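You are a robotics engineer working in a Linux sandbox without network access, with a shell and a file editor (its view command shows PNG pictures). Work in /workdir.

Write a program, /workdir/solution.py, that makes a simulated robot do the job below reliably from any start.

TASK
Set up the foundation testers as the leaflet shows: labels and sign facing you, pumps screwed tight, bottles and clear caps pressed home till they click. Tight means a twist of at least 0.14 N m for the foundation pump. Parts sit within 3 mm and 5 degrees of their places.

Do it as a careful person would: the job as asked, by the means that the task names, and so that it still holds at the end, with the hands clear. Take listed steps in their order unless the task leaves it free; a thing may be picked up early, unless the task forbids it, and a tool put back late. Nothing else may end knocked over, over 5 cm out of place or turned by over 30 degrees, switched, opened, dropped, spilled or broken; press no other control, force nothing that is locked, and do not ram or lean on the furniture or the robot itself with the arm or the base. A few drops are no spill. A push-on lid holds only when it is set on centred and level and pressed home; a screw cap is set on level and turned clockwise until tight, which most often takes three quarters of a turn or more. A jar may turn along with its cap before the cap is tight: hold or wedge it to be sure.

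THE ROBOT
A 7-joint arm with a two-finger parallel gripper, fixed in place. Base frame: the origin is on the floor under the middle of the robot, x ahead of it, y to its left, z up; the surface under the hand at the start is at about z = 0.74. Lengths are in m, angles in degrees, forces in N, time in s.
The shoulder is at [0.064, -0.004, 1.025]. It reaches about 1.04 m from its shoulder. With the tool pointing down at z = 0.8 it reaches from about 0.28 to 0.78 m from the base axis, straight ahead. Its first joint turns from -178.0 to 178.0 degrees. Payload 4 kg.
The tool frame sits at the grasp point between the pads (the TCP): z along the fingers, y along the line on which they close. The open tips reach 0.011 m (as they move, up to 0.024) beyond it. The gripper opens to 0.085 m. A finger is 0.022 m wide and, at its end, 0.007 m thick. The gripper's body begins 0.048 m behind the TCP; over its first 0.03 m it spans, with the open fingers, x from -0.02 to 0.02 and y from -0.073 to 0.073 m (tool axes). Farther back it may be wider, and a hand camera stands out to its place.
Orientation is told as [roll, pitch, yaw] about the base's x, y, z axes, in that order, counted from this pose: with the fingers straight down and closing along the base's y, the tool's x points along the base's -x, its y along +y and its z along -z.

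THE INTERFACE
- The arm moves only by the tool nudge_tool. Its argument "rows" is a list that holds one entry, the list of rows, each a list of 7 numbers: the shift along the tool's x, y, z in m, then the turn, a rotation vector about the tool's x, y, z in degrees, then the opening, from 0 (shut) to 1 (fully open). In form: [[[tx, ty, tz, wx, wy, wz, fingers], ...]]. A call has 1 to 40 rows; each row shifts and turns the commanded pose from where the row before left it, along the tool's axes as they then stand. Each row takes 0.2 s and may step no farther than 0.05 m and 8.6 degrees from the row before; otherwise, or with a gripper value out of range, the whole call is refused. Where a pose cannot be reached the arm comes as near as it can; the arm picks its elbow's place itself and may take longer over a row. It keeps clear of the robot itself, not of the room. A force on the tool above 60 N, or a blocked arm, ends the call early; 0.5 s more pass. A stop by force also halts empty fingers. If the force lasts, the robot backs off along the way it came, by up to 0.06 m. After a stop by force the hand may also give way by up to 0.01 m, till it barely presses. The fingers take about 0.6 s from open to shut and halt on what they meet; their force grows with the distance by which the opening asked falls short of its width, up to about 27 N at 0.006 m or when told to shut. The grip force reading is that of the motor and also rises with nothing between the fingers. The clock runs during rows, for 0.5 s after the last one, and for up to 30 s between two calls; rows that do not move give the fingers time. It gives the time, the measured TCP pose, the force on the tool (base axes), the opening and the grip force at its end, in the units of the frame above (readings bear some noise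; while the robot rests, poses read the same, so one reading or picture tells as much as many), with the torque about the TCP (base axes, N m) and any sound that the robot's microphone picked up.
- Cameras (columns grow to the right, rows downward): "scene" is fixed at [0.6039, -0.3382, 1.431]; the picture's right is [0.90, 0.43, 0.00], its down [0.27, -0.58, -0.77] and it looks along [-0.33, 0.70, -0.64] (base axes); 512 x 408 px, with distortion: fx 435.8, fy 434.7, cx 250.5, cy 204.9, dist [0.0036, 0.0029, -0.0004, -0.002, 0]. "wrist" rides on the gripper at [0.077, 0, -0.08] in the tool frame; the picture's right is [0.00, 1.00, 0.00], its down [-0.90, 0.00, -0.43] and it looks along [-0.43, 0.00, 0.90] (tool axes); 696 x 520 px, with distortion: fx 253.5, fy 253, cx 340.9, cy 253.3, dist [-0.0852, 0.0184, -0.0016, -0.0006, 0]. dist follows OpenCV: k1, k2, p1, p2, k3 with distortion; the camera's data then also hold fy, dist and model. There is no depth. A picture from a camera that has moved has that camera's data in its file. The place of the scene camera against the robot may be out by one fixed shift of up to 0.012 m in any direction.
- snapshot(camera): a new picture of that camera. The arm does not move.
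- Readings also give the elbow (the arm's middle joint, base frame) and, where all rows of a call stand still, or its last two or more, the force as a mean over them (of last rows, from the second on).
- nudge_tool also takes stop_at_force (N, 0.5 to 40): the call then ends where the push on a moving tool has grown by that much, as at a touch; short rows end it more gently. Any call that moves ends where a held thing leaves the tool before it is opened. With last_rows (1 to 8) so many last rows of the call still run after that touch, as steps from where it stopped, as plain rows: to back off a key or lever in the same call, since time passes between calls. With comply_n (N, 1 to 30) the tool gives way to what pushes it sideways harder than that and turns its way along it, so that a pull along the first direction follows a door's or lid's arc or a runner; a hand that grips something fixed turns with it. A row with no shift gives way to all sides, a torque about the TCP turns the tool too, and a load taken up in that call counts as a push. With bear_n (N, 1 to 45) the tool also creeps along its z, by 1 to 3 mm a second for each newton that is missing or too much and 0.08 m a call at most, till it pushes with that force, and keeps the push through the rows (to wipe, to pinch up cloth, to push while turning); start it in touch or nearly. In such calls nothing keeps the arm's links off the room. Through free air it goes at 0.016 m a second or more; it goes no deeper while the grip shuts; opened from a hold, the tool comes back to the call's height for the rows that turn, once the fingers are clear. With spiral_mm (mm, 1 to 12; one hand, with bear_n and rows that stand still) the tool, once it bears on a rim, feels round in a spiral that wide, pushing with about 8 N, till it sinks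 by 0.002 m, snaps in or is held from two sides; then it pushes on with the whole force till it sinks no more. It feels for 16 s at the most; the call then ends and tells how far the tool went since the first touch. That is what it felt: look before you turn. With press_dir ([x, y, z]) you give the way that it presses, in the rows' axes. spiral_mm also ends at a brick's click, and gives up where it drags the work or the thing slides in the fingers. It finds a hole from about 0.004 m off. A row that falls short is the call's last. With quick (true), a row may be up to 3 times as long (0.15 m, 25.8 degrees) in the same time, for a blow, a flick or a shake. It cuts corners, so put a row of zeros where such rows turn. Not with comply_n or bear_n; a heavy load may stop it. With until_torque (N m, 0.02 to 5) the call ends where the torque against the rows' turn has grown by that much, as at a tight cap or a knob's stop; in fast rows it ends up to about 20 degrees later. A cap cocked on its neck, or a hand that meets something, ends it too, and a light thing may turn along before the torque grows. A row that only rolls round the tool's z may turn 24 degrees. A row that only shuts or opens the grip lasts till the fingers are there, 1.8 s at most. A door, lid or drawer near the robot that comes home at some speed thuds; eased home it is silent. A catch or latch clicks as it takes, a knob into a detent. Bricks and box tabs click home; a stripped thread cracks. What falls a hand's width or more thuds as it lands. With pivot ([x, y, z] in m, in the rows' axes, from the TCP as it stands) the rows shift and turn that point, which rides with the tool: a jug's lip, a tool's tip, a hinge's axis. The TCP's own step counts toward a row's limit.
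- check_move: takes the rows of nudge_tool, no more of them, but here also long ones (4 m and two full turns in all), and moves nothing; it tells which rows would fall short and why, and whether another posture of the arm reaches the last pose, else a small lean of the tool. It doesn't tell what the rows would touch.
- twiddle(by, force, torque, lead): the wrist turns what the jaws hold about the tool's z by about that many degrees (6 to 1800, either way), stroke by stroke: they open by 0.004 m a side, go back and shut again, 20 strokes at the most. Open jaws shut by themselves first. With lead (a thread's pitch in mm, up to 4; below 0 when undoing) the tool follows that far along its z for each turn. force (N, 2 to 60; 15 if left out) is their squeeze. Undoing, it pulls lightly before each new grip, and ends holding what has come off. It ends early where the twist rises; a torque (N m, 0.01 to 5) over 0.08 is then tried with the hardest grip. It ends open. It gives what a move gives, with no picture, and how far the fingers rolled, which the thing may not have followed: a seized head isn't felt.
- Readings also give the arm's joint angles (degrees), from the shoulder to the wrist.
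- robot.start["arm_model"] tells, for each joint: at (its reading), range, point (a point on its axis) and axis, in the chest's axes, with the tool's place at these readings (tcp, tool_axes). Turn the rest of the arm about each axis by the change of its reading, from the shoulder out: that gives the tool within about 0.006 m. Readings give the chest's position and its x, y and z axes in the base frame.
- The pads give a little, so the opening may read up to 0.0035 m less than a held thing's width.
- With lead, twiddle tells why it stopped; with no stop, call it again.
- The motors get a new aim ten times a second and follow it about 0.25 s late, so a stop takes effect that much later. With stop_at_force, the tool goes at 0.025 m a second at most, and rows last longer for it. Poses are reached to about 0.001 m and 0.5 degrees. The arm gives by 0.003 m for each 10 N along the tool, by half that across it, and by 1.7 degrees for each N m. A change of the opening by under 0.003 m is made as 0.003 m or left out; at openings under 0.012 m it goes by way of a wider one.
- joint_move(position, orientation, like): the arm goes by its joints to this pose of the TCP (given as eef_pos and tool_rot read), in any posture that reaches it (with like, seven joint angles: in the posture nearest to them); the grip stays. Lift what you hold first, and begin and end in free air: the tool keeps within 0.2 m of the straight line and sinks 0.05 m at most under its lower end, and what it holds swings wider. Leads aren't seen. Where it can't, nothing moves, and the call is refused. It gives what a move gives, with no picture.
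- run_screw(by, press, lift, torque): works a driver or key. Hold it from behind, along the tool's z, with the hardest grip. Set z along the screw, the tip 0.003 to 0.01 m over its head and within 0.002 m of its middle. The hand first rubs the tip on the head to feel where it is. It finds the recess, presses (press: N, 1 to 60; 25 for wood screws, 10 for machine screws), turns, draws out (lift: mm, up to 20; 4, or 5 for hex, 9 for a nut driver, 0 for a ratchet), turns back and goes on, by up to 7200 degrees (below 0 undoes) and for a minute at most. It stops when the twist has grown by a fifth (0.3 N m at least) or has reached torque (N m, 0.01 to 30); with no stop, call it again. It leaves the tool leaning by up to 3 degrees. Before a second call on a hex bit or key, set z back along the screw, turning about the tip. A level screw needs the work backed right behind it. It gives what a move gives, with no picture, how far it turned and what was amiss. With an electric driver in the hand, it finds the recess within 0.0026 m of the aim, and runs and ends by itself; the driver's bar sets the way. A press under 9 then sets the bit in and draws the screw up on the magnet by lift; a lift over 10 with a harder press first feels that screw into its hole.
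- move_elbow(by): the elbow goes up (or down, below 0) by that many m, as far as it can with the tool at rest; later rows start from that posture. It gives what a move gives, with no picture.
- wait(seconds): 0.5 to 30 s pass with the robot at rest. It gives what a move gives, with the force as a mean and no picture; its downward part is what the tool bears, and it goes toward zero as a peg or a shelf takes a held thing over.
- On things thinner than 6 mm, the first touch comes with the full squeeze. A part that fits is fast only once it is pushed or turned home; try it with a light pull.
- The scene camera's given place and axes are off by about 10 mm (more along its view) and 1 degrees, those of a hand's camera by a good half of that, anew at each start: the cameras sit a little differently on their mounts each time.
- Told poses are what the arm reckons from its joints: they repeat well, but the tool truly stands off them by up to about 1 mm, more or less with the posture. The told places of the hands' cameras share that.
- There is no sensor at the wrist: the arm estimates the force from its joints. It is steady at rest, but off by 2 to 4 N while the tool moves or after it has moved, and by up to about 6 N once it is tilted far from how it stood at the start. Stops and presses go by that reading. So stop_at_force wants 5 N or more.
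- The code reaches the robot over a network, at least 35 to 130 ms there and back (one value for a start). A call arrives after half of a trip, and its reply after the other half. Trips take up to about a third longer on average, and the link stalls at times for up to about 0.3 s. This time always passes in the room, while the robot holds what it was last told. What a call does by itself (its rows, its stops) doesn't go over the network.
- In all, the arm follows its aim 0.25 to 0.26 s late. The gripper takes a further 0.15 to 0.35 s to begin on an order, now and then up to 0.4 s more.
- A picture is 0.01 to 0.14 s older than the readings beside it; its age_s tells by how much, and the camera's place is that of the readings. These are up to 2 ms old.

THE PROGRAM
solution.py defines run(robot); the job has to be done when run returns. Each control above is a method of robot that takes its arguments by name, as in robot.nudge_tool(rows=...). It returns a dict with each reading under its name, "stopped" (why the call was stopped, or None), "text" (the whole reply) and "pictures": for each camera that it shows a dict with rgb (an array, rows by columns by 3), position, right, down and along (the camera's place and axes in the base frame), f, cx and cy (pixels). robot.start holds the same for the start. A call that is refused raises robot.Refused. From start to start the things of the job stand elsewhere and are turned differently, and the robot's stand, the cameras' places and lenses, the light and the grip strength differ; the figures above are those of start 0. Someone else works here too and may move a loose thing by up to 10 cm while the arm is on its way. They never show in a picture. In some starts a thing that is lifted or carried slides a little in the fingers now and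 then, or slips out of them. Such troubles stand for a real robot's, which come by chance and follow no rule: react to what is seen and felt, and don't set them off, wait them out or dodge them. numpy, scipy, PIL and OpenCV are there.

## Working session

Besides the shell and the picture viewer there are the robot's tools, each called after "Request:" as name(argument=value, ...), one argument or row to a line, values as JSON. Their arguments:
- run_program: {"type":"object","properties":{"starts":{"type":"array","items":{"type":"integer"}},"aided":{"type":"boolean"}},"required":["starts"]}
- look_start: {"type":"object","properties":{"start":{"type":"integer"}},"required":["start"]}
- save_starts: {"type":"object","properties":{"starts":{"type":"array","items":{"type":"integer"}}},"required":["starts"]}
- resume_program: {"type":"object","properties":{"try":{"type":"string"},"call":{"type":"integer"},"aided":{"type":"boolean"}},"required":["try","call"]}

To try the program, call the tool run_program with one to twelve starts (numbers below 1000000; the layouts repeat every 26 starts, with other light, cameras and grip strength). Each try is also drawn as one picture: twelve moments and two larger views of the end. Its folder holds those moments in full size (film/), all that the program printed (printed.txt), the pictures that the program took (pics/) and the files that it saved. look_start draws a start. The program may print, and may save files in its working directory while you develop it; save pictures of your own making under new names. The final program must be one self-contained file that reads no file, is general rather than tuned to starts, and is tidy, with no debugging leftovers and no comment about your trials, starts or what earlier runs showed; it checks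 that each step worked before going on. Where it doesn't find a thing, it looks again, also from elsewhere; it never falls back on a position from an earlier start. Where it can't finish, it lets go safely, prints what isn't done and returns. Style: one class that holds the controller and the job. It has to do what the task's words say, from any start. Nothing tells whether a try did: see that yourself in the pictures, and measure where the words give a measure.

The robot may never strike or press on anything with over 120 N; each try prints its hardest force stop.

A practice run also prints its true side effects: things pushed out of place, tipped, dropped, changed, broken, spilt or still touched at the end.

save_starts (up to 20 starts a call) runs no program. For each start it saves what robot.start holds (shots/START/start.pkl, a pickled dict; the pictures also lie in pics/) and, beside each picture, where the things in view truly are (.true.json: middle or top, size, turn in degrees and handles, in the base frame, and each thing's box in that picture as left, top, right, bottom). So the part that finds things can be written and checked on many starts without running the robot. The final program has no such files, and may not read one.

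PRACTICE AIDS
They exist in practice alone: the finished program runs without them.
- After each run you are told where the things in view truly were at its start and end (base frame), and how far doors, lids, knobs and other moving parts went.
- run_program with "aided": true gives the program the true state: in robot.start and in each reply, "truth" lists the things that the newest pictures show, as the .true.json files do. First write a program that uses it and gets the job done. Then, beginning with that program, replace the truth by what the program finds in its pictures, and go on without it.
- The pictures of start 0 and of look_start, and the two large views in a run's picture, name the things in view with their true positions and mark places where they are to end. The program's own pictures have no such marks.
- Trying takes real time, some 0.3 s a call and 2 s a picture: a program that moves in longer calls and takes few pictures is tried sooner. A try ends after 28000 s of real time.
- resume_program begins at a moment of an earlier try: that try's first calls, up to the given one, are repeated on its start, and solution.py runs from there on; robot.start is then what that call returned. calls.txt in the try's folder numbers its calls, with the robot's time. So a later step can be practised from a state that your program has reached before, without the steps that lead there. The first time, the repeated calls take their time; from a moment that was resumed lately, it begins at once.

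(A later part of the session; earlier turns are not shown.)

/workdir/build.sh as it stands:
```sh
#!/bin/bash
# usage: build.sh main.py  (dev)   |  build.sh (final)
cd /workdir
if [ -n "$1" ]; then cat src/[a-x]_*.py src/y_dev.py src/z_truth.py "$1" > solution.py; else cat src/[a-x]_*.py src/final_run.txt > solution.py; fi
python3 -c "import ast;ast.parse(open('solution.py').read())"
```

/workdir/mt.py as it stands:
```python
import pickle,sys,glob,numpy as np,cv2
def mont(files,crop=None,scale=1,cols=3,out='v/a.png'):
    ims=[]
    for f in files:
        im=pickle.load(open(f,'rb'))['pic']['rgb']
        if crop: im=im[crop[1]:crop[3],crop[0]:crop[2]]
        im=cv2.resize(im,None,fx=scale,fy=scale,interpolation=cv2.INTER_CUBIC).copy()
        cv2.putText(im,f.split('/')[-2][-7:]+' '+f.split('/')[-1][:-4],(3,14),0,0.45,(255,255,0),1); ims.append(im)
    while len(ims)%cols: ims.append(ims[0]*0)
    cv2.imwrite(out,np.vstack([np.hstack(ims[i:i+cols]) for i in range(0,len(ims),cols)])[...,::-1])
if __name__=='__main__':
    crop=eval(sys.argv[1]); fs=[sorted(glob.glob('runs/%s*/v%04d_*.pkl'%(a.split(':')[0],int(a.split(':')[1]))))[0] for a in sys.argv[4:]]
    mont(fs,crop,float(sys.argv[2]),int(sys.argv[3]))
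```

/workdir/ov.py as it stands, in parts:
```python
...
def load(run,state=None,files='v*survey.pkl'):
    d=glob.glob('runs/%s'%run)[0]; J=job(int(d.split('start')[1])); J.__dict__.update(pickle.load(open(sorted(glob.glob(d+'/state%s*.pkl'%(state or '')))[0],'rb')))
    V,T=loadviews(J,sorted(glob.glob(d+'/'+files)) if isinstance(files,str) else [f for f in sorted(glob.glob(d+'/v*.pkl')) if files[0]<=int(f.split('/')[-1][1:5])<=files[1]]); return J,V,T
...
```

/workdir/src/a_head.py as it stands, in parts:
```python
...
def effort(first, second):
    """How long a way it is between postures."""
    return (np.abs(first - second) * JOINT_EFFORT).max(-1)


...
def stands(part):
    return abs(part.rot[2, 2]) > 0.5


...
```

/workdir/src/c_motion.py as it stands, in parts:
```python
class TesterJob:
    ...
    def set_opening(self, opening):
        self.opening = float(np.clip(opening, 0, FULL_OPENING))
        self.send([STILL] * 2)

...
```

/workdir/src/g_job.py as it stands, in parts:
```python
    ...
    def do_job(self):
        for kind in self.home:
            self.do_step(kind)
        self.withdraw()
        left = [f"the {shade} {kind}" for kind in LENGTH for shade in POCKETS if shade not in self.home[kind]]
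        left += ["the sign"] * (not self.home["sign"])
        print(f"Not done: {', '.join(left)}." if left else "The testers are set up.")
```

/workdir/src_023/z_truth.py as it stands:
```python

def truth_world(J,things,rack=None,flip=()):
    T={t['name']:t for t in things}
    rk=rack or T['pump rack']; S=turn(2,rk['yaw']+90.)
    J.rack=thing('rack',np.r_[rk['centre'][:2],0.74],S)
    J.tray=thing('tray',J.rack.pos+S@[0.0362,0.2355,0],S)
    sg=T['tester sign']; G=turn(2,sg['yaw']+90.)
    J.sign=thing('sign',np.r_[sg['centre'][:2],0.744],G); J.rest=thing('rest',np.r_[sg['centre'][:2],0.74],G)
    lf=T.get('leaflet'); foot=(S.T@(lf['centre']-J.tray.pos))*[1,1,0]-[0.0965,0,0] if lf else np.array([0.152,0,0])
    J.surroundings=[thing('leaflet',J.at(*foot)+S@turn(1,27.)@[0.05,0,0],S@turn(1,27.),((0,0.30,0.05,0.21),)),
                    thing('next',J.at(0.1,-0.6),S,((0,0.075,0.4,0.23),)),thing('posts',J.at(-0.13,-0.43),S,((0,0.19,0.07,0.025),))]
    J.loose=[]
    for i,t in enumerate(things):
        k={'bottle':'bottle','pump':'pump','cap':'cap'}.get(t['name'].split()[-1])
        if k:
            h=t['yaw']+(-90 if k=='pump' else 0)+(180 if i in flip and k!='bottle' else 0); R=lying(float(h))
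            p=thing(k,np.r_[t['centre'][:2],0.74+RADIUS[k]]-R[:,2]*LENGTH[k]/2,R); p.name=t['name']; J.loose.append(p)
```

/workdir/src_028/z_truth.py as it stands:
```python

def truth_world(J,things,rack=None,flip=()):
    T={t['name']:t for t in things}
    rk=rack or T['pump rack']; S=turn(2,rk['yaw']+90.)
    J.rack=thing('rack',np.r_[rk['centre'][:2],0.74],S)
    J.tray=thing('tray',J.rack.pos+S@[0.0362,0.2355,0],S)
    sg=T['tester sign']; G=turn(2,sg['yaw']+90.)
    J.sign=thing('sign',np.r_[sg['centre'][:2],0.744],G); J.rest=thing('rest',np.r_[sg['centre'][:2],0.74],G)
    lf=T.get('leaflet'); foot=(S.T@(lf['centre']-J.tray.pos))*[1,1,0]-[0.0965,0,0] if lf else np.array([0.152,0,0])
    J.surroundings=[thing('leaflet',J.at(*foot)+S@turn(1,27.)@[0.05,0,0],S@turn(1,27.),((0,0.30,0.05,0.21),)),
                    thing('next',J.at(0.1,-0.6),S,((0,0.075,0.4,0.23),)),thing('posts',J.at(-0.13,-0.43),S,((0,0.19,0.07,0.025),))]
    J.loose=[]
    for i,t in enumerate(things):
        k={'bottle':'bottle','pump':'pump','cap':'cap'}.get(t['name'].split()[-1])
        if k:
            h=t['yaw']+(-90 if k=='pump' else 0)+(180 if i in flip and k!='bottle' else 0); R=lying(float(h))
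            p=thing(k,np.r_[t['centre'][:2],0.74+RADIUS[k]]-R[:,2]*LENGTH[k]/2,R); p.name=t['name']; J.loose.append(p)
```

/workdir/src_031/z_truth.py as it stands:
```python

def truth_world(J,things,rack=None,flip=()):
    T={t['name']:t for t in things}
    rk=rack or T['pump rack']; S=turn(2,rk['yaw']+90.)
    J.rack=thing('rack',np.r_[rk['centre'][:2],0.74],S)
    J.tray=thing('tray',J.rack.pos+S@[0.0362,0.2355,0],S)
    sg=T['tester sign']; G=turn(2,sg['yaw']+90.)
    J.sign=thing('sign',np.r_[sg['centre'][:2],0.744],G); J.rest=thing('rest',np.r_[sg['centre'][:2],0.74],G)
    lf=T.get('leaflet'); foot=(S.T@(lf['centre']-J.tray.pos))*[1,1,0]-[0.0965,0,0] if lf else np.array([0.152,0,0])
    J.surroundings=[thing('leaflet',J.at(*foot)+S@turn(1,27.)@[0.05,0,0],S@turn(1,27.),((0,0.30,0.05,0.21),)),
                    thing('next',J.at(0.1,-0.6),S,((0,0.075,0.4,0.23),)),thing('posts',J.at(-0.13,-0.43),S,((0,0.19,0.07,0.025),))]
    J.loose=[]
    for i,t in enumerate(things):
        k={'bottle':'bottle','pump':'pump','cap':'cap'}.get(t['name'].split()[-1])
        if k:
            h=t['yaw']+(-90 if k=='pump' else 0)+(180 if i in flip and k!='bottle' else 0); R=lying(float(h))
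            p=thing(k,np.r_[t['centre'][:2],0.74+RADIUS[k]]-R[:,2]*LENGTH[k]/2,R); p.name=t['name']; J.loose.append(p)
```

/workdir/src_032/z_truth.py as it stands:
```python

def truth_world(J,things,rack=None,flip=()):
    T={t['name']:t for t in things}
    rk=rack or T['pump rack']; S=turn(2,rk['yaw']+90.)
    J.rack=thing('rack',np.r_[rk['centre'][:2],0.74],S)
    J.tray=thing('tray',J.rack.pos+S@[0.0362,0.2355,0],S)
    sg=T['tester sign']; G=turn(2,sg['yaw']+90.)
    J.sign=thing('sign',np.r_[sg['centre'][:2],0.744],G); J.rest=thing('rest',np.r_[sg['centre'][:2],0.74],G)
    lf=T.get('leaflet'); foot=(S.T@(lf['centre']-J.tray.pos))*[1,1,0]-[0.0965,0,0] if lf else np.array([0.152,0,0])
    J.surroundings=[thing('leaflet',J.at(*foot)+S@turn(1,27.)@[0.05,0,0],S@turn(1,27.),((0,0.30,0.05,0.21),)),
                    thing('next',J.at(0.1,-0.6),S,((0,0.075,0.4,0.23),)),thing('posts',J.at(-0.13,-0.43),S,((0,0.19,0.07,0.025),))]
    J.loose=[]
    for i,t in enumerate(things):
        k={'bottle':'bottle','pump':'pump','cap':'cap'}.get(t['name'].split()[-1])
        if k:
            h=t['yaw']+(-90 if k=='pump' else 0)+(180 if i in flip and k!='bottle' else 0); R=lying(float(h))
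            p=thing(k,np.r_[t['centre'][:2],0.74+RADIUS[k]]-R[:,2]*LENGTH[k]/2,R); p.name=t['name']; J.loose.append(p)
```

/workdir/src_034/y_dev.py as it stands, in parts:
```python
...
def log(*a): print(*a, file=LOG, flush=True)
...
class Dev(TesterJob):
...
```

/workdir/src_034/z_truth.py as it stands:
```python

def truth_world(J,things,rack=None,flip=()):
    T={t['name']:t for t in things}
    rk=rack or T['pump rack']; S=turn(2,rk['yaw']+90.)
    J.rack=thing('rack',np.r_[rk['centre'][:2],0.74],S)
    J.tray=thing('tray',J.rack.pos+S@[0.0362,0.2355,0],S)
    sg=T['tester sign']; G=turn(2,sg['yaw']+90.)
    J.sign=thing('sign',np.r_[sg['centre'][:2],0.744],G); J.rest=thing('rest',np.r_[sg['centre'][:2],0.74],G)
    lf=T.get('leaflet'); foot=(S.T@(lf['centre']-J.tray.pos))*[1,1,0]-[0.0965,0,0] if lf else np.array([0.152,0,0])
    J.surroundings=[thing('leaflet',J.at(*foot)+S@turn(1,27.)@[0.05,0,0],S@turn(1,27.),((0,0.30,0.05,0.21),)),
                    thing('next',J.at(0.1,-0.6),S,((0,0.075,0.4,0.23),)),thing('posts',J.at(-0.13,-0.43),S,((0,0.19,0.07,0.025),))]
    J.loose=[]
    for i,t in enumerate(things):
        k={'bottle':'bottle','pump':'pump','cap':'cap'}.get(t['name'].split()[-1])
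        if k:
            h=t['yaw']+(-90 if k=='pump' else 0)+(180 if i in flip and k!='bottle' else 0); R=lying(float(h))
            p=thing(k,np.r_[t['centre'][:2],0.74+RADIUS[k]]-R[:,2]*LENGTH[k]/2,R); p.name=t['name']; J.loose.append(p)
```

View /workdir/runs/035_start1006/film.png

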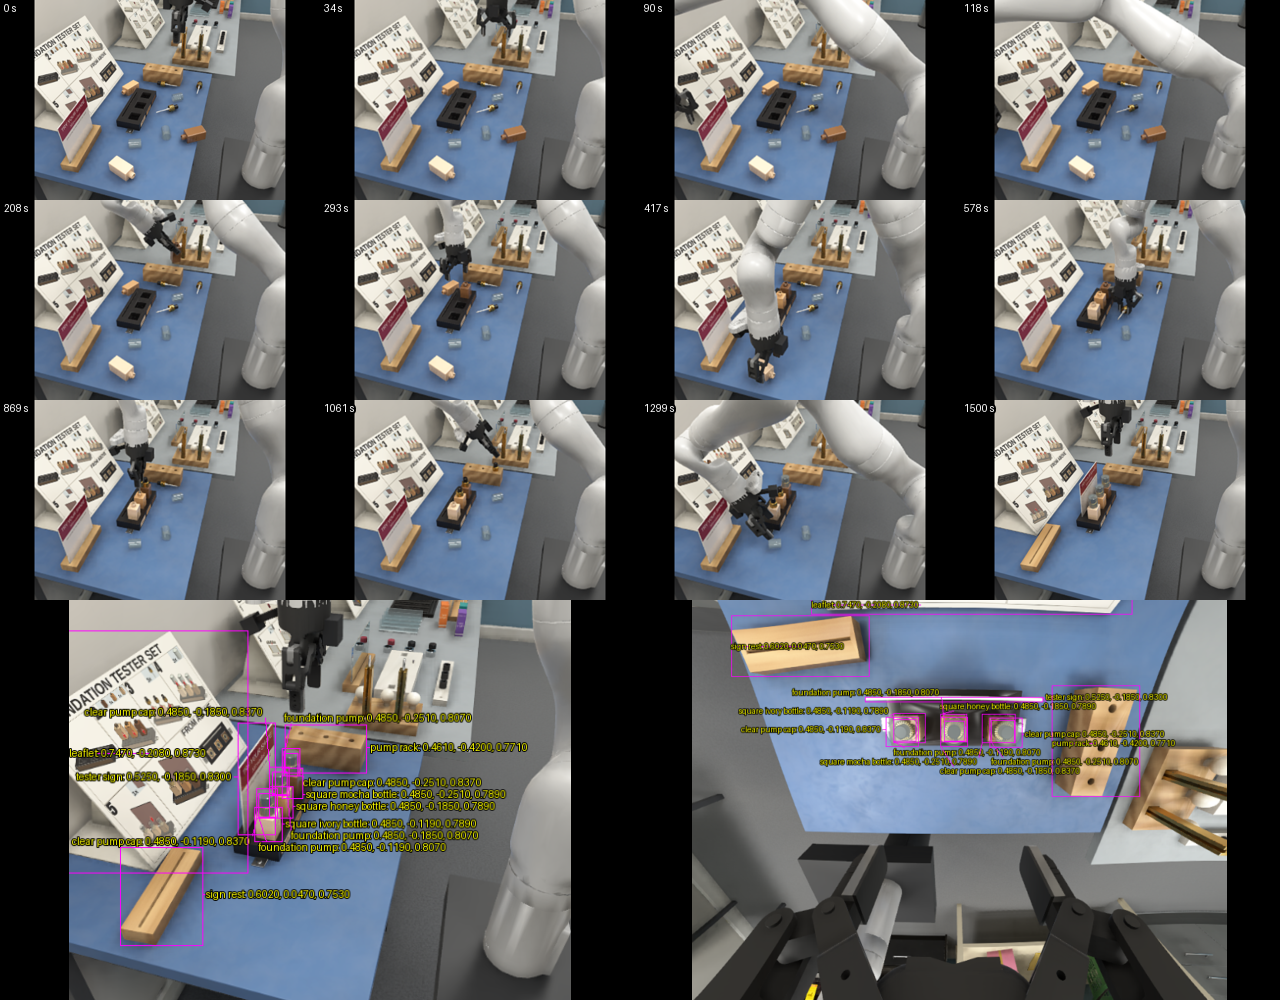

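```bash
cd /workdir; ls runs/035_start1006 runs/035_start1006/film; ls runs/035_start1006/pics | tail -4; head -c 1500 runs/035_start1002/calls.txt; du -sh runs/035_start1006
```

```text
runs/035_start1006:
calls.txt
film
film.png
pics
printed.txt
solution.py

runs/035_start1006/film:
00_0s.png
01_34s.png
02_90s.png
03_118s.png
04_208s.png
05_293s.png
06_417s.png
07_578s.png
08_869s.png
09_1061s.png
10_1299s.png
11_1500s.png
601_wrist.json
601_wrist.png
614_wrist.json
614_wrist.png
1 0.1 s snapshot
2 0.7 s snapshot
3 5.6 s joint_move
4 9.8 s joint_move
5 9.8 s snapshot
6 11.4 s joint_move
7 11.4 s snapshot
8 13.7 s joint_move
9 13.7 s snapshot
10 16.3 s joint_move
11 16.4 s snapshot
12 19.5 s joint_move
13 19.5 s snapshot
14 25.8 s joint_move
15 25.8 s snapshot
16 27.5 s joint_move
17 29.2 s joint_move
18 29.2 s snapshot
19 31.8 s joint_move
20 31.8 s snapshot
21 34.9 s joint_move
22 35.0 s snapshot
23 37.8 s joint_move
24 37.8 s snapshot
25 44.1 s joint_move
26 44.2 s snapshot
27 50.6 s joint_move
28 50.6 s snapshot
29 75.3 s joint_move
30 75.3 s snapshot
31 80.2 s joint_move
32 85.0 s joint_move
33 85.1 s snapshot
34 87.3 s joint_move
35 89.0 s joint_move
36 90.8 s nudge_tool
37 90.8 s snapshot
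38 94.2 s nudge_tool
39 95.5 s nudge_tool
40 99.3 s nudge_tool
41 101.2 s nudge_tool
42 105.0 s joint_move
43 108.8 s joint_move
44 108.8 s snapshot
45 111.1 s joint_move
46 111.1 s snapshot
47 113.7 s joint_move
48 113.8 s snapshot
49 116.9 s joint_move
50 117.0 s snapshot
51 123.2 s joint_move
52 123.3 s snapshot
53 125.0 s joint_move
54 126.7 s joint_move
55 126.7 s snapshot
56 129.2 s joint_move
57 129.3 s snapshot
58 132.4 s joint_move
59 132.4 s snapshot
60 153.6 s joint_move
61 158.4 s joint_move
62 158.5 s snapshot
63 164.6 s joint_move
64 164.6 s snapshot
65 168.8 s joint_move
66 172.6 s joint_move
67 174.9 s joint_move
68 176.3 s nudge_tool
69 176.3 s snapshot
70 179.7 s nudge_tool
71 181.7 s nudge_tool
72 183.5 s nudge_tool
73 186.6 s joint_move
74 144M	runs/035_start1006
```

```bash
cd /workdir; cat > calls.py <<'EOF'
import sys
# show where surveys restart: runs of alternating joint_move/snapshot
L=[l.split() for l in open('runs/%s/calls.txt'%sys.argv[1])]
print(''.join({'snapshot':'s','joint_move':'j','nudge_tool':'n','twiddle':'T'}[l[3]]+(' [%s] '%l[0] if int(l[0])%50==0 else '') for l in L))
EOF
for s in 1002 1004 1007; do python3 calls.py 035_start$s; ls runs/035_start$s/pics/*.png | wc -l; done; ls runs/035_start1002/pics | head -20; cat runs/035_start1002/pics/004_wrist.json 2>/dev/null | head -c 600
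```

```text
ssjjsjsjsjsjsjsjjsjsjsjsjsjsjsjjsjjnsnnnnjjsjsjsjs [50] jsjjsjsjsjjsjsjjjnsnnnjjsnnnnnnnjjjsjjsjjsjjsjjnnn [100] njnnnnnnjjsjsjjjnsnnnjjsnnnnnjjsjjsjjsjjsjjjnnnnjn [150] nnnnnnjjsjjsjjnsnnnjjjsnnnnnnnnjjsjjsjjsjjsjjnnnnj [200] jnnnnnnnjjsjjsjjnsnnnjjjnnnnnnnnjjsjjsjjjjnsnnnjjj [250] jsnnnnnnnjnnnjjnnnnnnnnnnnnTTTnnnjjsjjsjnsnnnjjnnn [300] nnjjsjjsjjjjnsnnnjjjsnnnnnnnjnnnjjnnnnnnnnnnnnTTnn [350] njsjjsjjnsnnnjjjnnnnnjjsjjsjjjjnsnnnjjjsnnnnnnnjnn [400] njjnnnnnnnnnnnnTTnnnjjsjjsjjjjnsnnnjjsnnnnnnnjnnnj [450] jnnnnnnjjsjjsjjsjjsjjnsnnnjjjsnnnnnjnnnjjnnnnnnjjs [500] jjjsjjjnsnnnjjjsnnnnnnjjnnnjnnnnnnnnnnnjjjsjsjjjjs [550] jsjjnsnnnjjnnnnnnnjs
92
ssjjsjsjsjsjsjsjjsjsjsjsjsjsjjsjjjsjjsjsjjjsjsjjjj [50] sjsjjjsjjsjnsnnnjnnnnnnjsjjsjjnsnnnjjjsnnnnnjjjsjj [100] sjjsjjjsjnnnnjjnnnnnnnjjsjjsjnsnnnjnnnnnnnjsjjsjjn [150] snnnjjjsnnnnnnjjjsjjsjjsjjsjnnnnjjnnnnnnjjjjsjsjjn [200] snnnjnnnnnnnnnjsjjsjjnsnnnjjjsnnnnnjjjsjjsjjsjjjsj [250] nnnnjjjnnnnnnnnjjsjsnjsjsjsjsjsjjsjsjsjjsjjsjjsjjs [300] jjsjsjjjsjsjnsnnnjnnnnnjsjjsjjnsnnnjjjsnnnnnnnjnnn [350] jjnnnnnnnnnnnnnnnnTTTnnnjjsjjsjnsnnnjnnnnnnjsjsjjn [400] snnnjjsnnnnnnnnnnjnnnjnnnnnnnnnnnnTTnnnjsjjsjjnsnn [450] njjnnnnnjjsjjsjjjnsnnnjjsnnnnnnnnnnnjnnnjjnnnnnnnn [500] nnnTTnnnjjsjsjjjnsnnnjjsnnnnnjjnnnjnnnnnnjjsjjsjjn [550] snnnnjsjsjsjsjsjjsjsjsjjsjjjjsjjnsnnnjjnnnnnjjsjjs [600] jjnsnnnjjjsnnnnnjjnnnjnnnnnnnnnnjjsjjsjjnsnnnjjnnn [650] nnjsjjsjjnsnnnjjjsnnnnnjjnnnjjnnnnnnnnnnjjsjjsjjsj [700] sjjnsnnnjjnnnnnnnnnjs
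129
ssjsjsjsjsjsjsjjsjsjsjsjsjsjjjsjsjjjsjsjjsjsjsjsjj [50] jsjjjsjjsjjsjjsjjjsjsjsjnsnnnjjjsnnnnnjjjsjjsjjsjj [100] sjjnnnnjjnnnnnnnjjsjjsnjjsjsjsjsjsjjsjsjsjjsjsjjsj [150] sjjsjsjsjsjjjsjjsjjsjjsjjjsjjsjsjjsjjnsnnnjjsnnnnn [200] jjjjsjjsjjsjjsjnnnnjjnnnnnnjjjjsjjjsjjnsnnnjnnnnnj [250] sjsjjnsnnnjjsnnnnnjjjsjsjjsjjsjjnnnnjjjnnnnnnjjsjs [300] jjnsnnnjjjjsnnnnnnnnnnjnnnjjnnnnnnnnTTnnnjjsjsjnsn [350] nnjjnnnnnjsjjsjjjnsnnnjjjsnnnnnnnnnnnjjnnnjjnnnnnn [400] nnTTnnnjjsjjsjjnsnnnjnnnnnnjsjjsjjjjnsnnnjjjsnnnnn [450] nnjnnnjjnnnnnnnnnnnnTTnnnjsjjsjnsnnnjjjsnnnnnnnnnj [500] jnnnjjnnnnnnjjsjsjjsjjsjjnsnnnjjnnnnnjsjjsjjnsnnnj [550] jjsnnnnnnnjjnnnjnnnnnnnjsjsjsjsjsjjsjsjsjjsjsjjnsn [600] nnjnnnnnnnnnjsjjsjjnsnnnjjjsnnnnnnnnjjnnnjjnnnnnnj [650] sjsjjsjsjjnsnnnjnnnnnnnnnnnjs
133
000_scene.json
000_scene.png
000_wrist.json
000_wrist.png
001_scene.json
001_scene.png
002_wrist.json
002_wrist.png
006_wrist.json
006_wrist.png
009_wrist.json
009_wrist.png
011_wrist.json
011_wrist.png
013_wrist.json
013_wrist.png
016_wrist.json
016_wrist.png
019_wrist.json
019_wrist.png
```

```bash
cd /workdir; cat > pic.py <<'EOF'
import sys,glob,cv2,numpy as np
# pic.py cols scale run:call ... (the picture of the snapshot at or before that call)
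ims=[]
for a in sys.argv[3:]:
    r,c=a.split(':'); L=[l.split() for l in open('runs/%s/calls.txt'%r)]
    S=[int(l[0]) for l in L if l[3]=='snapshot']; P=sorted(glob.glob('runs/%s/pics/*.png'%r),key=lambda f:int(f.split('/')[-1].split('_')[0]))[2:]
    assert len(S)==len(P),(len(S),len(P))
    i=max(k for k,s in enumerate(S) if s<=int(c)); im=cv2.imread(P[i])[:400]; im=cv2.resize(im,None,fx=float(sys.argv[2]),fy=float(sys.argv[2]))
    cv2.putText(im,'%s #%d'%(r[-4:],S[i]),(3,14),0,0.5,(0,255,255),1); ims.append(im)
n=int(sys.argv[1])
while len(ims)%n: ims.append(ims[0]*0)
cv2.imwrite('v/a.png',np.vstack([np.hstack(ims[i:i+n]) for i in range(0,len(ims),n)]))
EOF
sed -n 34,44p runs/035_start1002/calls.txt | tr '\n' ';'; echo; sed -n 548,558p runs/035_start1004/calls.txt | tr '\n' ';'; python3 pic.py 3 0.72 035_start1002:31 035_start1002:34 035_start1002:38 035_start1004:544 035_start1004:547 035_start1004:552
```

```text
34 87.3 s joint_move;35 89.0 s joint_move;36 90.8 s nudge_tool;37 90.8 s snapshot;38 94.2 s nudge_tool;39 95.5 s nudge_tool;40 99.3 s nudge_tool;41 101.2 s nudge_tool;42 105.0 s joint_move;43 108.8 s joint_move;44 108.8 s snapshot;
548 1447.6 s joint_move;549 1451.9 s joint_move;550 1453.4 s nudge_tool;551 1453.5 s snapshot;552 1457.0 s nudge_tool;553 1458.3 s nudge_tool;554 1462.1 s nudge_tool;555 1463.5 s nudge_tool;556 1465.6 s joint_move;557 1465.6 s snapshot;558 1467.6 s joint_move;
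```

View /workdir/v/a.png

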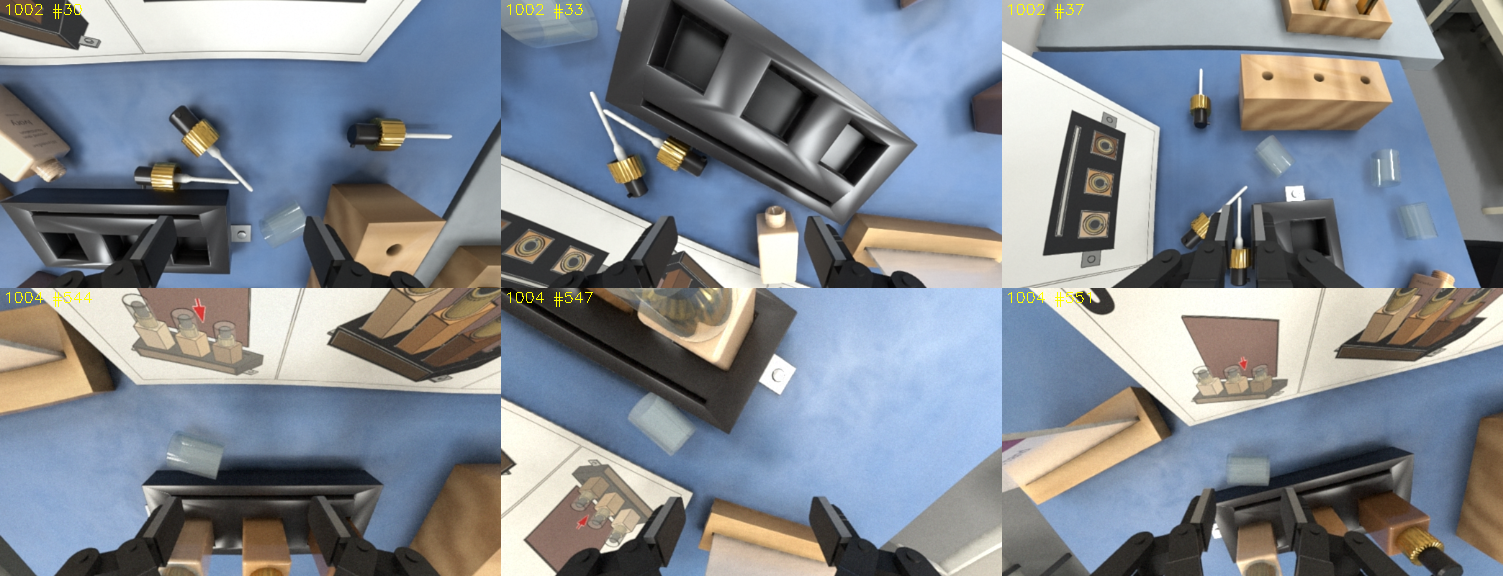

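```bash
cd /workdir; cat > x15.py <<'EOF'
MOST_SETBACKS = 4
class Dropper(Dev):
    def may(s, p): return s.load and s.drops < 5 + (s.load.item.kind == 'sign') and s.setbacks < 1 and s.rng.random() < p
    def drop(s):
        s.drops += 1; it = s.load.item
        log('  DROP #%d' % s.robot.n, it.kind, 'from', np.round((s.pos + s.rot @ s.load.pos - s.tray.pos) @ s.tray.rot, 3), 'tilt %.0f' % np.degrees(np.arccos((s.rot @ s.load.rot)[2, 2])))
        s.set_opening(s.load.width + 0.006); s.set_opening(0)
    def swing(s, a, b, pose=None):
        if s.load and s.load.item.kind != 'sign' and effort(a, b) > 10 and s.may(0.04):
            Dev.swing(s, a, a + (b - a) * s.rng.uniform(0.2, 0.8)); s.drop(); a = s.angles
        Dev.swing(s, a, b, pose)
    def rise(s, h, **o):
        if s.load and o.get('step') == 0.012 and s.may(0.7 if s.load.item.kind == 'sign' else 0.2 if stands(s.load.item) else 0.06):
            d = min(h, s.rng.uniform(0.04, 0.05)); Dev.rise(s, d, **o); s.drop(); h -= d
        return Dev.rise(s, h, **o)
def run(robot):
    J = Dropper(robot); J.drops = 0; J.rng = np.random.default_rng(int(abs(robot.start['pictures']['wrist']['rgb'].sum()))); J.do_job()
EOF
./build.sh x15.py
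```

```text
(no output)
```

Request:
run_program(
  starts=[130,131,132,133,134,135,136,137],
  aided=true,
)

```text
start 130: the program ran to its end; ended at 1977 s after 840 calls; force stops 0; side effects: none; picture: runs/036_start130/film.png
truly, at the start (base frame, m): tester sign middle [0.312, 0.602, 0.824], turned -45.0 degrees; square ivory bottle middle [0.203, 0.49, 0.758], turned -69.0 degrees; foundation pump middle [0.501, 0.054, 0.753], turned -84.0 degrees; clear pump cap middle [0.331, 0.258, 0.756], turned 110.0 degrees; square honey bottle middle [0.232, 0.346, 0.758], turned 57.0 degrees; foundation pump middle [0.367, 0.296, 0.753], turned 13.0 degrees; clear pump cap middle [0.108, 0.41, 0.756], turned -159.0 degrees; square mocha bottle middle [0.376, 0.172, 0.758], turned -132.0 degrees; foundation pump middle [0.605, 0.109, 0.753], turned -54.0 degrees; clear pump cap middle [0.545, 0.274, 0.756], turned -104.0 degrees; sign rest middle [0.311, 0.601, 0.753], turned -45.0 degrees
truly, at the end (base frame, m): tester sign middle [0.434, 0.384, 0.83], turned -45.0 degrees; square ivory bottle middle [0.356, 0.4, 0.789], turned -45.0 degrees; foundation pump middle [0.356, 0.4, 0.807], turned 135.0 degrees; clear pump cap middle [0.356, 0.4, 0.837], turned -120.0 degrees; square honey bottle middle [0.403, 0.354, 0.789], turned -45.0 degrees; foundation pump middle [0.403, 0.354, 0.807], turned -138.0 degrees; clear pump cap middle [0.403, 0.354, 0.837], turned 165.0 degrees; square mocha bottle middle [0.45, 0.307, 0.789], turned -45.0 degrees; foundation pump middle [0.45, 0.307, 0.807], turned -105.0 degrees; clear pump cap middle [0.45, 0.307, 0.837], turned 90.0 degrees; pump rack middle [0.553, 0.172, 0.771], turned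 -45.0 degrees; leaflet middle [0.586, 0.536, 0.873], turned -45.0 degrees; sign rest middle [0.316, 0.605, 0.753], turned -46.0 degrees
Setback: the pump slipped out of the fingers.
Setback: the cap slipped out of the fingers.
Setback: the cap slipped out of the fingers.
Setback: the sign slipped out of the fingers.
The testers are set up.

start 131: the program ran to its end; ended at 849 s after 391 calls; force stops 0; side effects: none; picture: runs/036_start131/film.png
truly, at the start (base frame, m): tester sign middle [0.544, 0.005, 0.824], turned -89.0 degrees; square ivory bottle middle [0.604, -0.177, 0.758], turned -133.0 degrees; foundation pump middle [0.543, -0.371, 0.753], turned -98.0 degrees; clear pump cap middle [0.423, -0.341, 0.756], turned -168.0 degrees; square honey bottle middle [0.378, -0.156, 0.758], turned 162.0 degrees; foundation pump middle [0.318, -0.304, 0.753], turned -114.0 degrees; clear pump cap middle [0.309, -0.226, 0.756], turned -78.0 degrees; square mocha bottle middle [0.376, -0.037, 0.758], turned -114.0 degrees; foundation pump middle [0.586, -0.393, 0.753], turned -63.0 degrees; clear pump cap middle [0.329, -0.428, 0.756], turned 4.0 degrees; sign rest middle [0.543, 0.005, 0.753], turned -89.0 degrees
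truly, at the end (base frame, m): tester sign middle [0.529, -0.235, 0.83], turned -90.0 degrees; square ivory bottle middle [0.485, -0.235, 0.788], turned -90.0 degrees; foundation pump middle [0.543, -0.371, 0.753], turned -98.0 degrees; clear pump cap middle [0.423, -0.341, 0.756], turned -168.0 degrees; square honey bottle middle [0.378, -0.156, 0.758], turned 162.0 degrees; foundation pump middle [0.318, -0.304, 0.753], turned -114.0 degrees; clear pump cap middle [0.309, -0.226, 0.756], turned -78.0 degrees; square mocha bottle middle [0.376, -0.037, 0.758], turned -114.0 degrees; foundation pump middle [0.586, -0.393, 0.753], turned -63.0 degrees; clear pump cap middle [0.329, -0.428, 0.756], turned 4.0 degrees; pump rack middle [0.46, -0.47, 0.771], turned -90.0 degrees; leaflet middle [0.744, -0.235, 0.873], turned -90.0 degrees; sign rest middle [0.549, 0.005, 0.753], turned -88.0 degrees
Setback: the bottle slipped out of the fingers.
Setback: the bottle did not click home.
Setback: the bottle did not click home.
Setback: the bottle did not click home.
Setback: the sign slipped out of the fingers.
Not done: the ivory bottle, the honey bottle, the mocha bottle, the ivory pump, the honey pump, the mocha pump, the ivory cap, the honey cap, the mocha cap.

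start 132: the program ran to its end; ended at 1037 s after 399 calls; force stops 0; side effects: none; picture: runs/036_start132/film.png
truly, at the start (base frame, m): tester sign middle [0.454, 0.531, 0.824], turned -45.0 degrees; square ivory bottle middle [0.52, 0.424, 0.758], turned 153.0 degrees; foundation pump middle [0.66, 0.22, 0.753], turned -54.0 degrees; clear pump cap middle [0.395, 0.484, 0.756], turned -111.0 degrees; square honey bottle middle [0.605, 0.386, 0.758], turned -124.0 degrees; foundation pump middle [0.617, -0.038, 0.753], turned -72.0 degrees; clear pump cap middle [0.445, 0.184, 0.756], turned 89.0 degrees; square mocha bottle middle [0.346, 0.344, 0.758], turned 65.0 degrees; foundation pump middle [0.497, 0.097, 0.753], turned 137.0 degrees; clear pump cap middle [0.398, 0.296, 0.756], turned -142.0 degrees; pump rack middle [0.693, 0.099, 0.771], turned -45.0 degrees
truly, at the end (base frame, m): tester sign middle [0.454, 0.531, 0.824], turned -45.0 degrees; square ivory bottle middle [0.52, 0.424, 0.758], turned 153.0 degrees; foundation pump middle [0.66, 0.22, 0.753], turned -54.0 degrees; clear pump cap middle [0.395, 0.484, 0.756], turned -111.0 degrees; square honey bottle middle [0.605, 0.386, 0.758], turned -124.0 degrees; foundation pump middle [0.617, -0.038, 0.753], turned -72.0 degrees; clear pump cap middle [0.445, 0.184, 0.756], turned 89.0 degrees; square mocha bottle middle [0.346, 0.344, 0.758], turned 65.0 degrees; foundation pump middle [0.497, 0.097, 0.753], turned 137.0 degrees; clear pump cap middle [0.398, 0.296, 0.756], turned -142.0 degrees; pump rack middle [0.693, 0.099, 0.771], turned -45.0 degrees; leaflet middle [0.727, 0.466, 0.873], turned -45.0 degrees; sign rest middle [0.453, 0.53, 0.753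], turned -45.0 degrees
Setback: no loose bottle was found.
Setback: no loose bottle was found.
Setback: no loose bottle was found.
Setback: no loose bottle was found.
Setback: the sign is not where it was seen.
Setback: the sign is not where it was seen.
Setback: the sign is not where it was seen.
Setback: the sign is not where it was seen.
Not done: the ivory bottle, the honey bottle, the mocha bottle, the ivory pump, the honey pump, the mocha pump, the ivory cap, the honey cap, the mocha cap, the sign.

start 133: the program ran to its end; ended at 3159 s after 1240 calls; force stops 0; side effects: pump head1 on the floor; picture: runs/036_start133/film.png
truly, at the start (base frame, m): tester sign middle [0.488, 0.483, 0.824], turned -42.0 degrees; square ivory bottle middle [0.372, 0.356, 0.758], turned -73.0 degrees; foundation pump middle [0.73, 0.234, 0.753], turned 125.0 degrees; clear pump cap middle [0.567, 0.375, 0.756], turned 52.0 degrees; square honey bottle middle [0.48, 0.126, 0.758], turned -65.0 degrees; foundation pump middle [0.779, 0.195, 0.753], turned 18.0 degrees; clear pump cap middle [0.461, 0.263, 0.756], turned 139.0 degrees; square mocha bottle middle [0.599, 0.059, 0.758], turned 54.0 degrees; foundation pump middle [0.665, 0.28, 0.753], turned 58.0 degrees; clear pump cap middle [0.248, 0.312, 0.756], turned 123.0 degrees; sign rest middle [0.487, 0.482, 0.753], turned -42.0 degrees; leaflet middle [0.763, 0.43, 0.873], turned -45.0 degrees; pump rack middle [0.728, 0.064, 0.771], turned -45.0 degrees
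truly, at the end (base frame, m): tester sign middle [0.611, 0.278, 0.83], turned -45.0 degrees; square ivory bottle middle [0.533, 0.294, 0.789], turned -45.0 degrees; foundation pump middle [0.533, 0.294, 0.807], turned -130.0 degrees; clear pump cap middle [0.567, 0.375, 0.756], turned 52.0 degrees; square honey bottle middle [0.58, 0.247, 0.789], turned -45.0 degrees; clear pump cap middle [0.479, 0.186, 0.76], turned -3.0 degrees; square mocha bottle middle [0.626, 0.201, 0.789], turned -45.0 degrees; foundation pump middle [0.58, 0.247, 0.807], turned -88.0 degrees; clear pump cap middle [0.58, 0.247, 0.837], turned -58.0 degrees; pump rack middle [0.731, 0.066, 0.771], turned -45.0 degrees; leaflet middle [0.763, 0.43, 0.873], turned -45.0 degrees; sign rest middle [0.486, 0.48, 0.753], turned -41.0 degrees
Setback: the bottle slipped out of the fingers.
Setback: the pump slipped out of the fingers.
Setback: no loose pump was found.
Setback: no loose pump was found.
Setback: the pump has been moved.
Setback: no loose pump was found.
Setback: the cap slipped out of the fingers.
Setback: the cap is the wrong way up.
Setback: the cap is the wrong way up.
Setback: the cap is the wrong way up.
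Setback: the sign slipped out of the fingers.
Not done: the mocha pump, the ivory cap, the mocha cap.

start 134: the program ran to its end; ended at 1633 s after 650 calls; force stops 0; side effects: none; picture: runs/036_start134/film.png
truly, at the start (base frame, m): tester sign middle [0.345, 0.554, 0.824], turned -47.0 degrees; square ivory bottle middle [0.24, 0.366, 0.758], turned 61.0 degrees; foundation pump middle [0.585, 0.287, 0.753], turned 22.0 degrees; clear pump cap middle [0.342, 0.288, 0.756], turned 83.0 degrees; square honey bottle middle [0.208, 0.493, 0.758], turned 126.0 degrees; foundation pump middle [0.452, 0.16, 0.753], turned -103.0 degrees; clear pump cap middle [0.44, 0.236, 0.756], turned 30.0 degrees; square mocha bottle middle [0.415, 0.089, 0.758], turned -75.0 degrees; foundation pump middle [0.52, 0.135, 0.753], turned -64.0 degrees; clear pump cap middle [0.338, 0.192, 0.756], turned -143.0 degrees; pump rack middle [0.587, 0.134, 0.771], turned -45.0 degrees; grooved post middle [0.624, -0.093, 0.834], turned -45.0 degrees; grooved post middle [0.681, -0.036, 0.834], turned -45.0 degrees; globe bulb middle [0.653, -0.158, 0.782], turned -45.0 degrees; globe bulb middle [0.699, -0.111, 0.782], turned -45.0 degrees; bulb and post rack middle [0.678, -0.09, 0.755], turned -45.0 degrees
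truly, at the end (base frame, m): tester sign middle [0.469, 0.349, 0.83], turned -45.0 degrees; square ivory bottle middle [0.392, 0.365, 0.789], turned -45.0 degrees; foundation pump middle [0.392, 0.365, 0.807], turned -62.0 degrees; clear pump cap middle [0.392, 0.365, 0.837], turned -105.0 degrees; square honey bottle middle [0.438, 0.318, 0.789], turned -45.0 degrees; foundation pump middle [0.438, 0.318, 0.807], turned -59.0 degrees; clear pump cap middle [0.485, 0.272, 0.837], turned 105.0 degrees; square mocha bottle middle [0.485, 0.272, 0.789], turned -45.0 degrees; foundation pump middle [0.485, 0.272, 0.807], turned -90.0 degrees; clear pump cap middle [0.438, 0.318, 0.837], turned 104.0 degrees; pump rack middle [0.588, 0.135, 0.771], turned -45.0 degrees; leaflet middle [0.621, 0.501, 0.873], turned -45.0 degrees; sign rest middle [0.349, 0.557, 0.753], turned -47.0 degrees
truly, parts that move: light switch rocker turns from -7 (shut) to 7 (open) degrees: 7 at the start, 7 to 7 on the way, 7 at the end
Setback: the bottle slipped out of the fingers.
Setback: the pump slipped out of the fingers.
Setback: the sign slipped out of the fingers.
The testers are set up.

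start 135: the program ran to its end; ended at 2327 s after 944 calls; force stops 0; side effects: none; picture: runs/036_start135/film.png
truly, at the start (base frame, m): tester sign middle [0.433, 0.567, 0.824], turned -35.0 degrees; square ivory bottle middle [0.384, 0.48, 0.758], turned 100.0 degrees; foundation pump middle [0.6, 0.462, 0.753], turned 43.0 degrees; clear pump cap middle [0.489, 0.248, 0.756], turned -109.0 degrees; square honey bottle middle [0.552, 0.213, 0.758], turned 48.0 degrees; foundation pump middle [0.692, 0.369, 0.753], turned -6.0 degrees; clear pump cap middle [0.569, 0.464, 0.756], turned -54.0 degrees; square mocha bottle middle [0.34, 0.385, 0.758], turned 1.0 degrees; foundation pump middle [0.809, 0.282, 0.753], turned 98.0 degrees; clear pump cap middle [0.408, 0.333, 0.756], turned 38.0 degrees; grooved post middle [0.73, -0.057, 0.834], turned -45.0 degrees; pump rack middle [0.693, 0.17, 0.771], turned -45.0 degrees; grooved post middle [0.787, -0.001, 0.834], turned -45.0 degrees
truly, at the end (base frame, m): tester sign middle [0.575, 0.384, 0.83], turned -45.0 degrees; square ivory bottle middle [0.498, 0.4, 0.789], turned -45.0 degrees; foundation pump middle [0.591, 0.307, 0.807], turned -150.0 degrees; clear pump cap middle [0.544, 0.354, 0.837], turned 105.0 degrees; square honey bottle middle [0.544, 0.354, 0.789], turned -45.0 degrees; foundation pump middle [0.498, 0.4, 0.807], turned -60.0 degrees; clear pump cap middle [0.498, 0.4, 0.837], turned 90.0 degrees; square mocha bottle middle [0.591, 0.307, 0.789], turned -44.0 degrees; foundation pump middle [0.544, 0.354, 0.807], turned -93.0 degrees; clear pump cap middle [0.591, 0.307, 0.837], turned -139.0 degrees; pump rack middle [0.694, 0.17, 0.771], turned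 -45.0 degrees; leaflet middle [0.727, 0.536, 0.873], turned -45.0 degrees; sign rest middle [0.431, 0.564, 0.753], turned -35.0 degrees
Setback: the bottle slipped out of the fingers.
Setback: the bottle is not where it was seen.
Setback: the bottle slipped out of the fingers.
Setback: the cap slipped out of the fingers.
Setback: the cap slipped out of the fingers.
Setback: the sign slipped out of the fingers.
The testers are set up.

start 136: the program ran to its end; ended at 1995 s after 807 calls; force stops 0; side effects: none; picture: runs/036_start136/film.png
truly, at the start (base frame, m): tester sign middle [0.446, 0.596, 0.824], turned -45.0 degrees; square ivory bottle middle [0.478, 0.243, 0.758], turned -56.0 degrees; foundation pump middle [0.564, 0.155, 0.753], turned -34.0 degrees; clear pump cap middle [0.474, 0.466, 0.756], turned -53.0 degrees; square honey bottle middle [0.56, 0.477, 0.758], turned 43.0 degrees; foundation pump middle [0.408, 0.195, 0.753], turned -131.0 degrees; clear pump cap middle [0.613, 0.05, 0.756], turned 177.0 degrees; square mocha bottle middle [0.32, 0.45, 0.758], turned 33.0 degrees; foundation pump middle [0.745, 0.286, 0.753], turned 61.0 degrees; clear pump cap middle [0.668, 0.236, 0.756], turned -95.0 degrees; sign rest middle [0.445, 0.595, 0.753], turned -45.0 degrees
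truly, at the end (base frame, m): tester sign middle [0.575, 0.384, 0.83], turned -45.0 degrees; square ivory bottle middle [0.498, 0.4, 0.789], turned -45.0 degrees; foundation pump middle [0.544, 0.354, 0.807], turned -90.0 degrees; clear pump cap middle [0.591, 0.307, 0.837], turned 105.0 degrees; square honey bottle middle [0.544, 0.354, 0.789], turned -45.0 degrees; foundation pump middle [0.498, 0.4, 0.807], turned -133.0 degrees; clear pump cap middle [0.544, 0.354, 0.837], turned -150.0 degrees; square mocha bottle middle [0.591, 0.307, 0.789], turned -45.0 degrees; foundation pump middle [0.591, 0.307, 0.807], turned -74.0 degrees; clear pump cap middle [0.498, 0.4, 0.837], turned -116.0 degrees; pump rack middle [0.694, 0.17, 0.771], turned -45.0 degrees; leaflet middle [0.714, 0.54, 0.873], turned -45.0 degrees; sign rest middle [0.449, 0.598, 0.753], turned -45.0 degrees
Setback: the bottle slipped out of the fingers.
Setback: the bottle slipped out of the fingers.
Setback: the sign slipped out of the fingers.
The testers are set up.

start 137: the program ran to its end; ended at 1901 s after 825 calls; force stops 0; side effects: none; picture: runs/036_start137/film.png
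truly, at the start (base frame, m): tester sign middle [0.418, 0.567, 0.824], turned -45.0 degrees; square ivory bottle middle [0.248, 0.348, 0.758], turned -77.0 degrees; foundation pump middle [0.61, 0.189, 0.753], turned -58.0 degrees; clear pump cap middle [0.378, 0.308, 0.756], turned 15.0 degrees; square honey bottle middle [0.514, 0.441, 0.758], turned 130.0 degrees; foundation pump middle [0.721, 0.246, 0.753], turned 27.0 degrees; clear pump cap middle [0.374, 0.42, 0.756], turned 51.0 degrees; square mocha bottle middle [0.44, 0.268, 0.758], turned 23.0 degrees; foundation pump middle [0.455, 0.123, 0.753], turned -117.0 degrees; clear pump cap middle [0.59, 0.383, 0.756], turned 161.0 degrees; grooved post middle [0.695, -0.093, 0.834], turned -45.0 degrees; grooved post middle [0.752, -0.036, 0.834], turned -45.0 degrees; globe bulb middle [0.723, -0.158, 0.782], turned -45.0 degrees; pump rack middle [0.658, 0.134, 0.771], turned -45.0 degrees; globe bulb middle [0.77, -0.111, 0.782], turned -45.0 degrees; bulb and post rack middle [0.749, -0.09, 0.755], turned -45.0 degrees
truly, at the end (base frame, m): tester sign middle [0.54, 0.349, 0.83], turned -45.0 degrees; square ivory bottle middle [0.462, 0.365, 0.789], turned -45.0 degrees; foundation pump middle [0.462, 0.365, 0.807], turned -119.0 degrees; clear pump cap middle [0.462, 0.365, 0.837], turned 102.0 degrees; square honey bottle middle [0.509, 0.318, 0.789], turned -45.0 degrees; foundation pump middle [0.509, 0.318, 0.807], turned 136.0 degrees; clear pump cap middle [0.509, 0.318, 0.837], turned -135.0 degrees; square mocha bottle middle [0.556, 0.272, 0.789], turned -45.0 degrees; foundation pump middle [0.556, 0.272, 0.807], turned -75.0 degrees; clear pump cap middle [0.556, 0.272, 0.837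], turned 138.0 degrees; pump rack middle [0.662, 0.141, 0.771], turned -46.0 degrees; leaflet middle [0.683, 0.512, 0.873], turned -46.0 degrees; sign rest middle [0.419, 0.568, 0.753], turned -45.0 degrees
Setback: the bottle slipped out of the fingers.
Setback: the bottle slipped out of the fingers.
Setback: the pump slipped out of the fingers.
Setback: the cap slipped out of the fingers.
Setback: the sign slipped out of the fingers.
The testers are set up.
```

```bash
cd /workdir; head -40 runs/036_start132/log.txt | cut -c1-170; python3 - <<'EOF'
from mt import *
mont(sorted(glob.glob('runs/036_start132/v*.pkl'))[:12],(0,0,696,400),0.55,4)
EOF
```

```text
  confirm #51 astray cap d(-206.1,87.2,6.7) y-161 t90 s0.58/70 [0.101 0.036 0.009]
      still cap s0.49/14 shift 9.5
survey #58 t=158 (451s) gain 0.93 tray sup 0.29 yaw 45.85 [0.5595 0.2857 0.74  ] [-3.3 -9.7 19.1 -0.6  0.4 -0.8]
  UNFOUND bottle [0.072 0.125 0.018] tilt 90 yaw 153.0
  UNFOUND pump [ 0.023 -0.118  0.013] tilt 90 yaw -54.0
  UNFOUND cap [0.028 0.256 0.016] tilt 90 yaw -111.0
  UNFOUND bottle [0.104 0.037 0.018] tilt 90 yaw -124.0
  UNFOUND pump [-0.192 -0.267  0.013] tilt 90 yaw -72.0
  UNFOUND cap [-0.153  0.011  0.016] tilt 90 yaw 89.0
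  UNFOUND bottle [-0.107  0.194  0.018] tilt 90 yaw 65.0
  UNFOUND pump [-0.179 -0.087  0.013] tilt 90 yaw 137.0
  UNFOUND cap [-0.105  0.123  0.016] tilt 90 yaw -142.0
      rac^ d(-2.2,-1.0,0.0) y90 t0 s0.24/-103 [-0.039 -0.225]
      res^ d(10.8,3.1,0.0) y91 t0 s0.27/-43 [0.09  0.244]
      sig^ d(12.2,3.0,0.0) y91 t1 s0.00/0 [0.09  0.244]
== bottle #58 t=158
!! SETBACK #58 no loose bottle was found
survey #101 t=250 (243s) gain 0.93 tray sup 0.29 yaw 45.85 [0.5595 0.2857 0.74  ] [-3.3 -9.7 19.1 -0.6  0.4 -0.8]
  UNFOUND bottle [0.072 0.125 0.018] tilt 90 yaw 153.0
  UNFOUND pump [ 0.023 -0.118  0.013] tilt 90 yaw -54.0
  UNFOUND cap [0.028 0.256 0.016] tilt 90 yaw -111.0
  UNFOUND bottle [0.104 0.037 0.018] tilt 90 yaw -124.0
  UNFOUND pump [-0.192 -0.267  0.013] tilt 90 yaw -72.0
  UNFOUND cap [-0.153  0.011  0.016] tilt 90 yaw 89.0
  UNFOUND bottle [-0.107  0.194  0.018] tilt 90 yaw 65.0
  UNFOUND pump [-0.179 -0.087  0.013] tilt 90 yaw 137.0
  UNFOUND cap [-0.105  0.123  0.016] tilt 90 yaw -142.0
      rac^ d(-2.1,-0.5,0.0) y91 t0 s0.23/-95 [-0.039 -0.225]
      res^ d(10.4,2.9,0.0) y91 t0 s0.37/-15 [0.091 0.244]
      sig^ d(11.8,2.9,0.0) y91 t1 s0.00/0 [0.091 0.244]
== bottle #101 t=250
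!! SETBACK #101 no loose bottle was found
survey #145 t=362 (216s) gain 0.93 tray sup 0.29 yaw 45.85 [0.5595 0.2857 0.74  ] [-3.3 -9.7 19.1 -0.6  0.4 -0.8]
  UNFOUND bottle [0.072 0.125 0.018] tilt 90 yaw 153.0
  UNFOUND pump [ 0.023 -0.118  0.013] tilt 90 yaw -54.0
  UNFOUND cap [0.028 0.256 0.016] tilt 90 yaw -111.0
  UNFOUND bottle [0.104 0.037 0.018] tilt 90 yaw -124.0
  UNFOUND pump [-0.192 -0.267  0.013] tilt 90 yaw -72.0
  UNFOUND cap [-0.153  0.011  0.016] tilt 90 yaw 89.0
  UNFOUND bottle [-0.107  0.194  0.018] tilt 90 yaw 65.0
```

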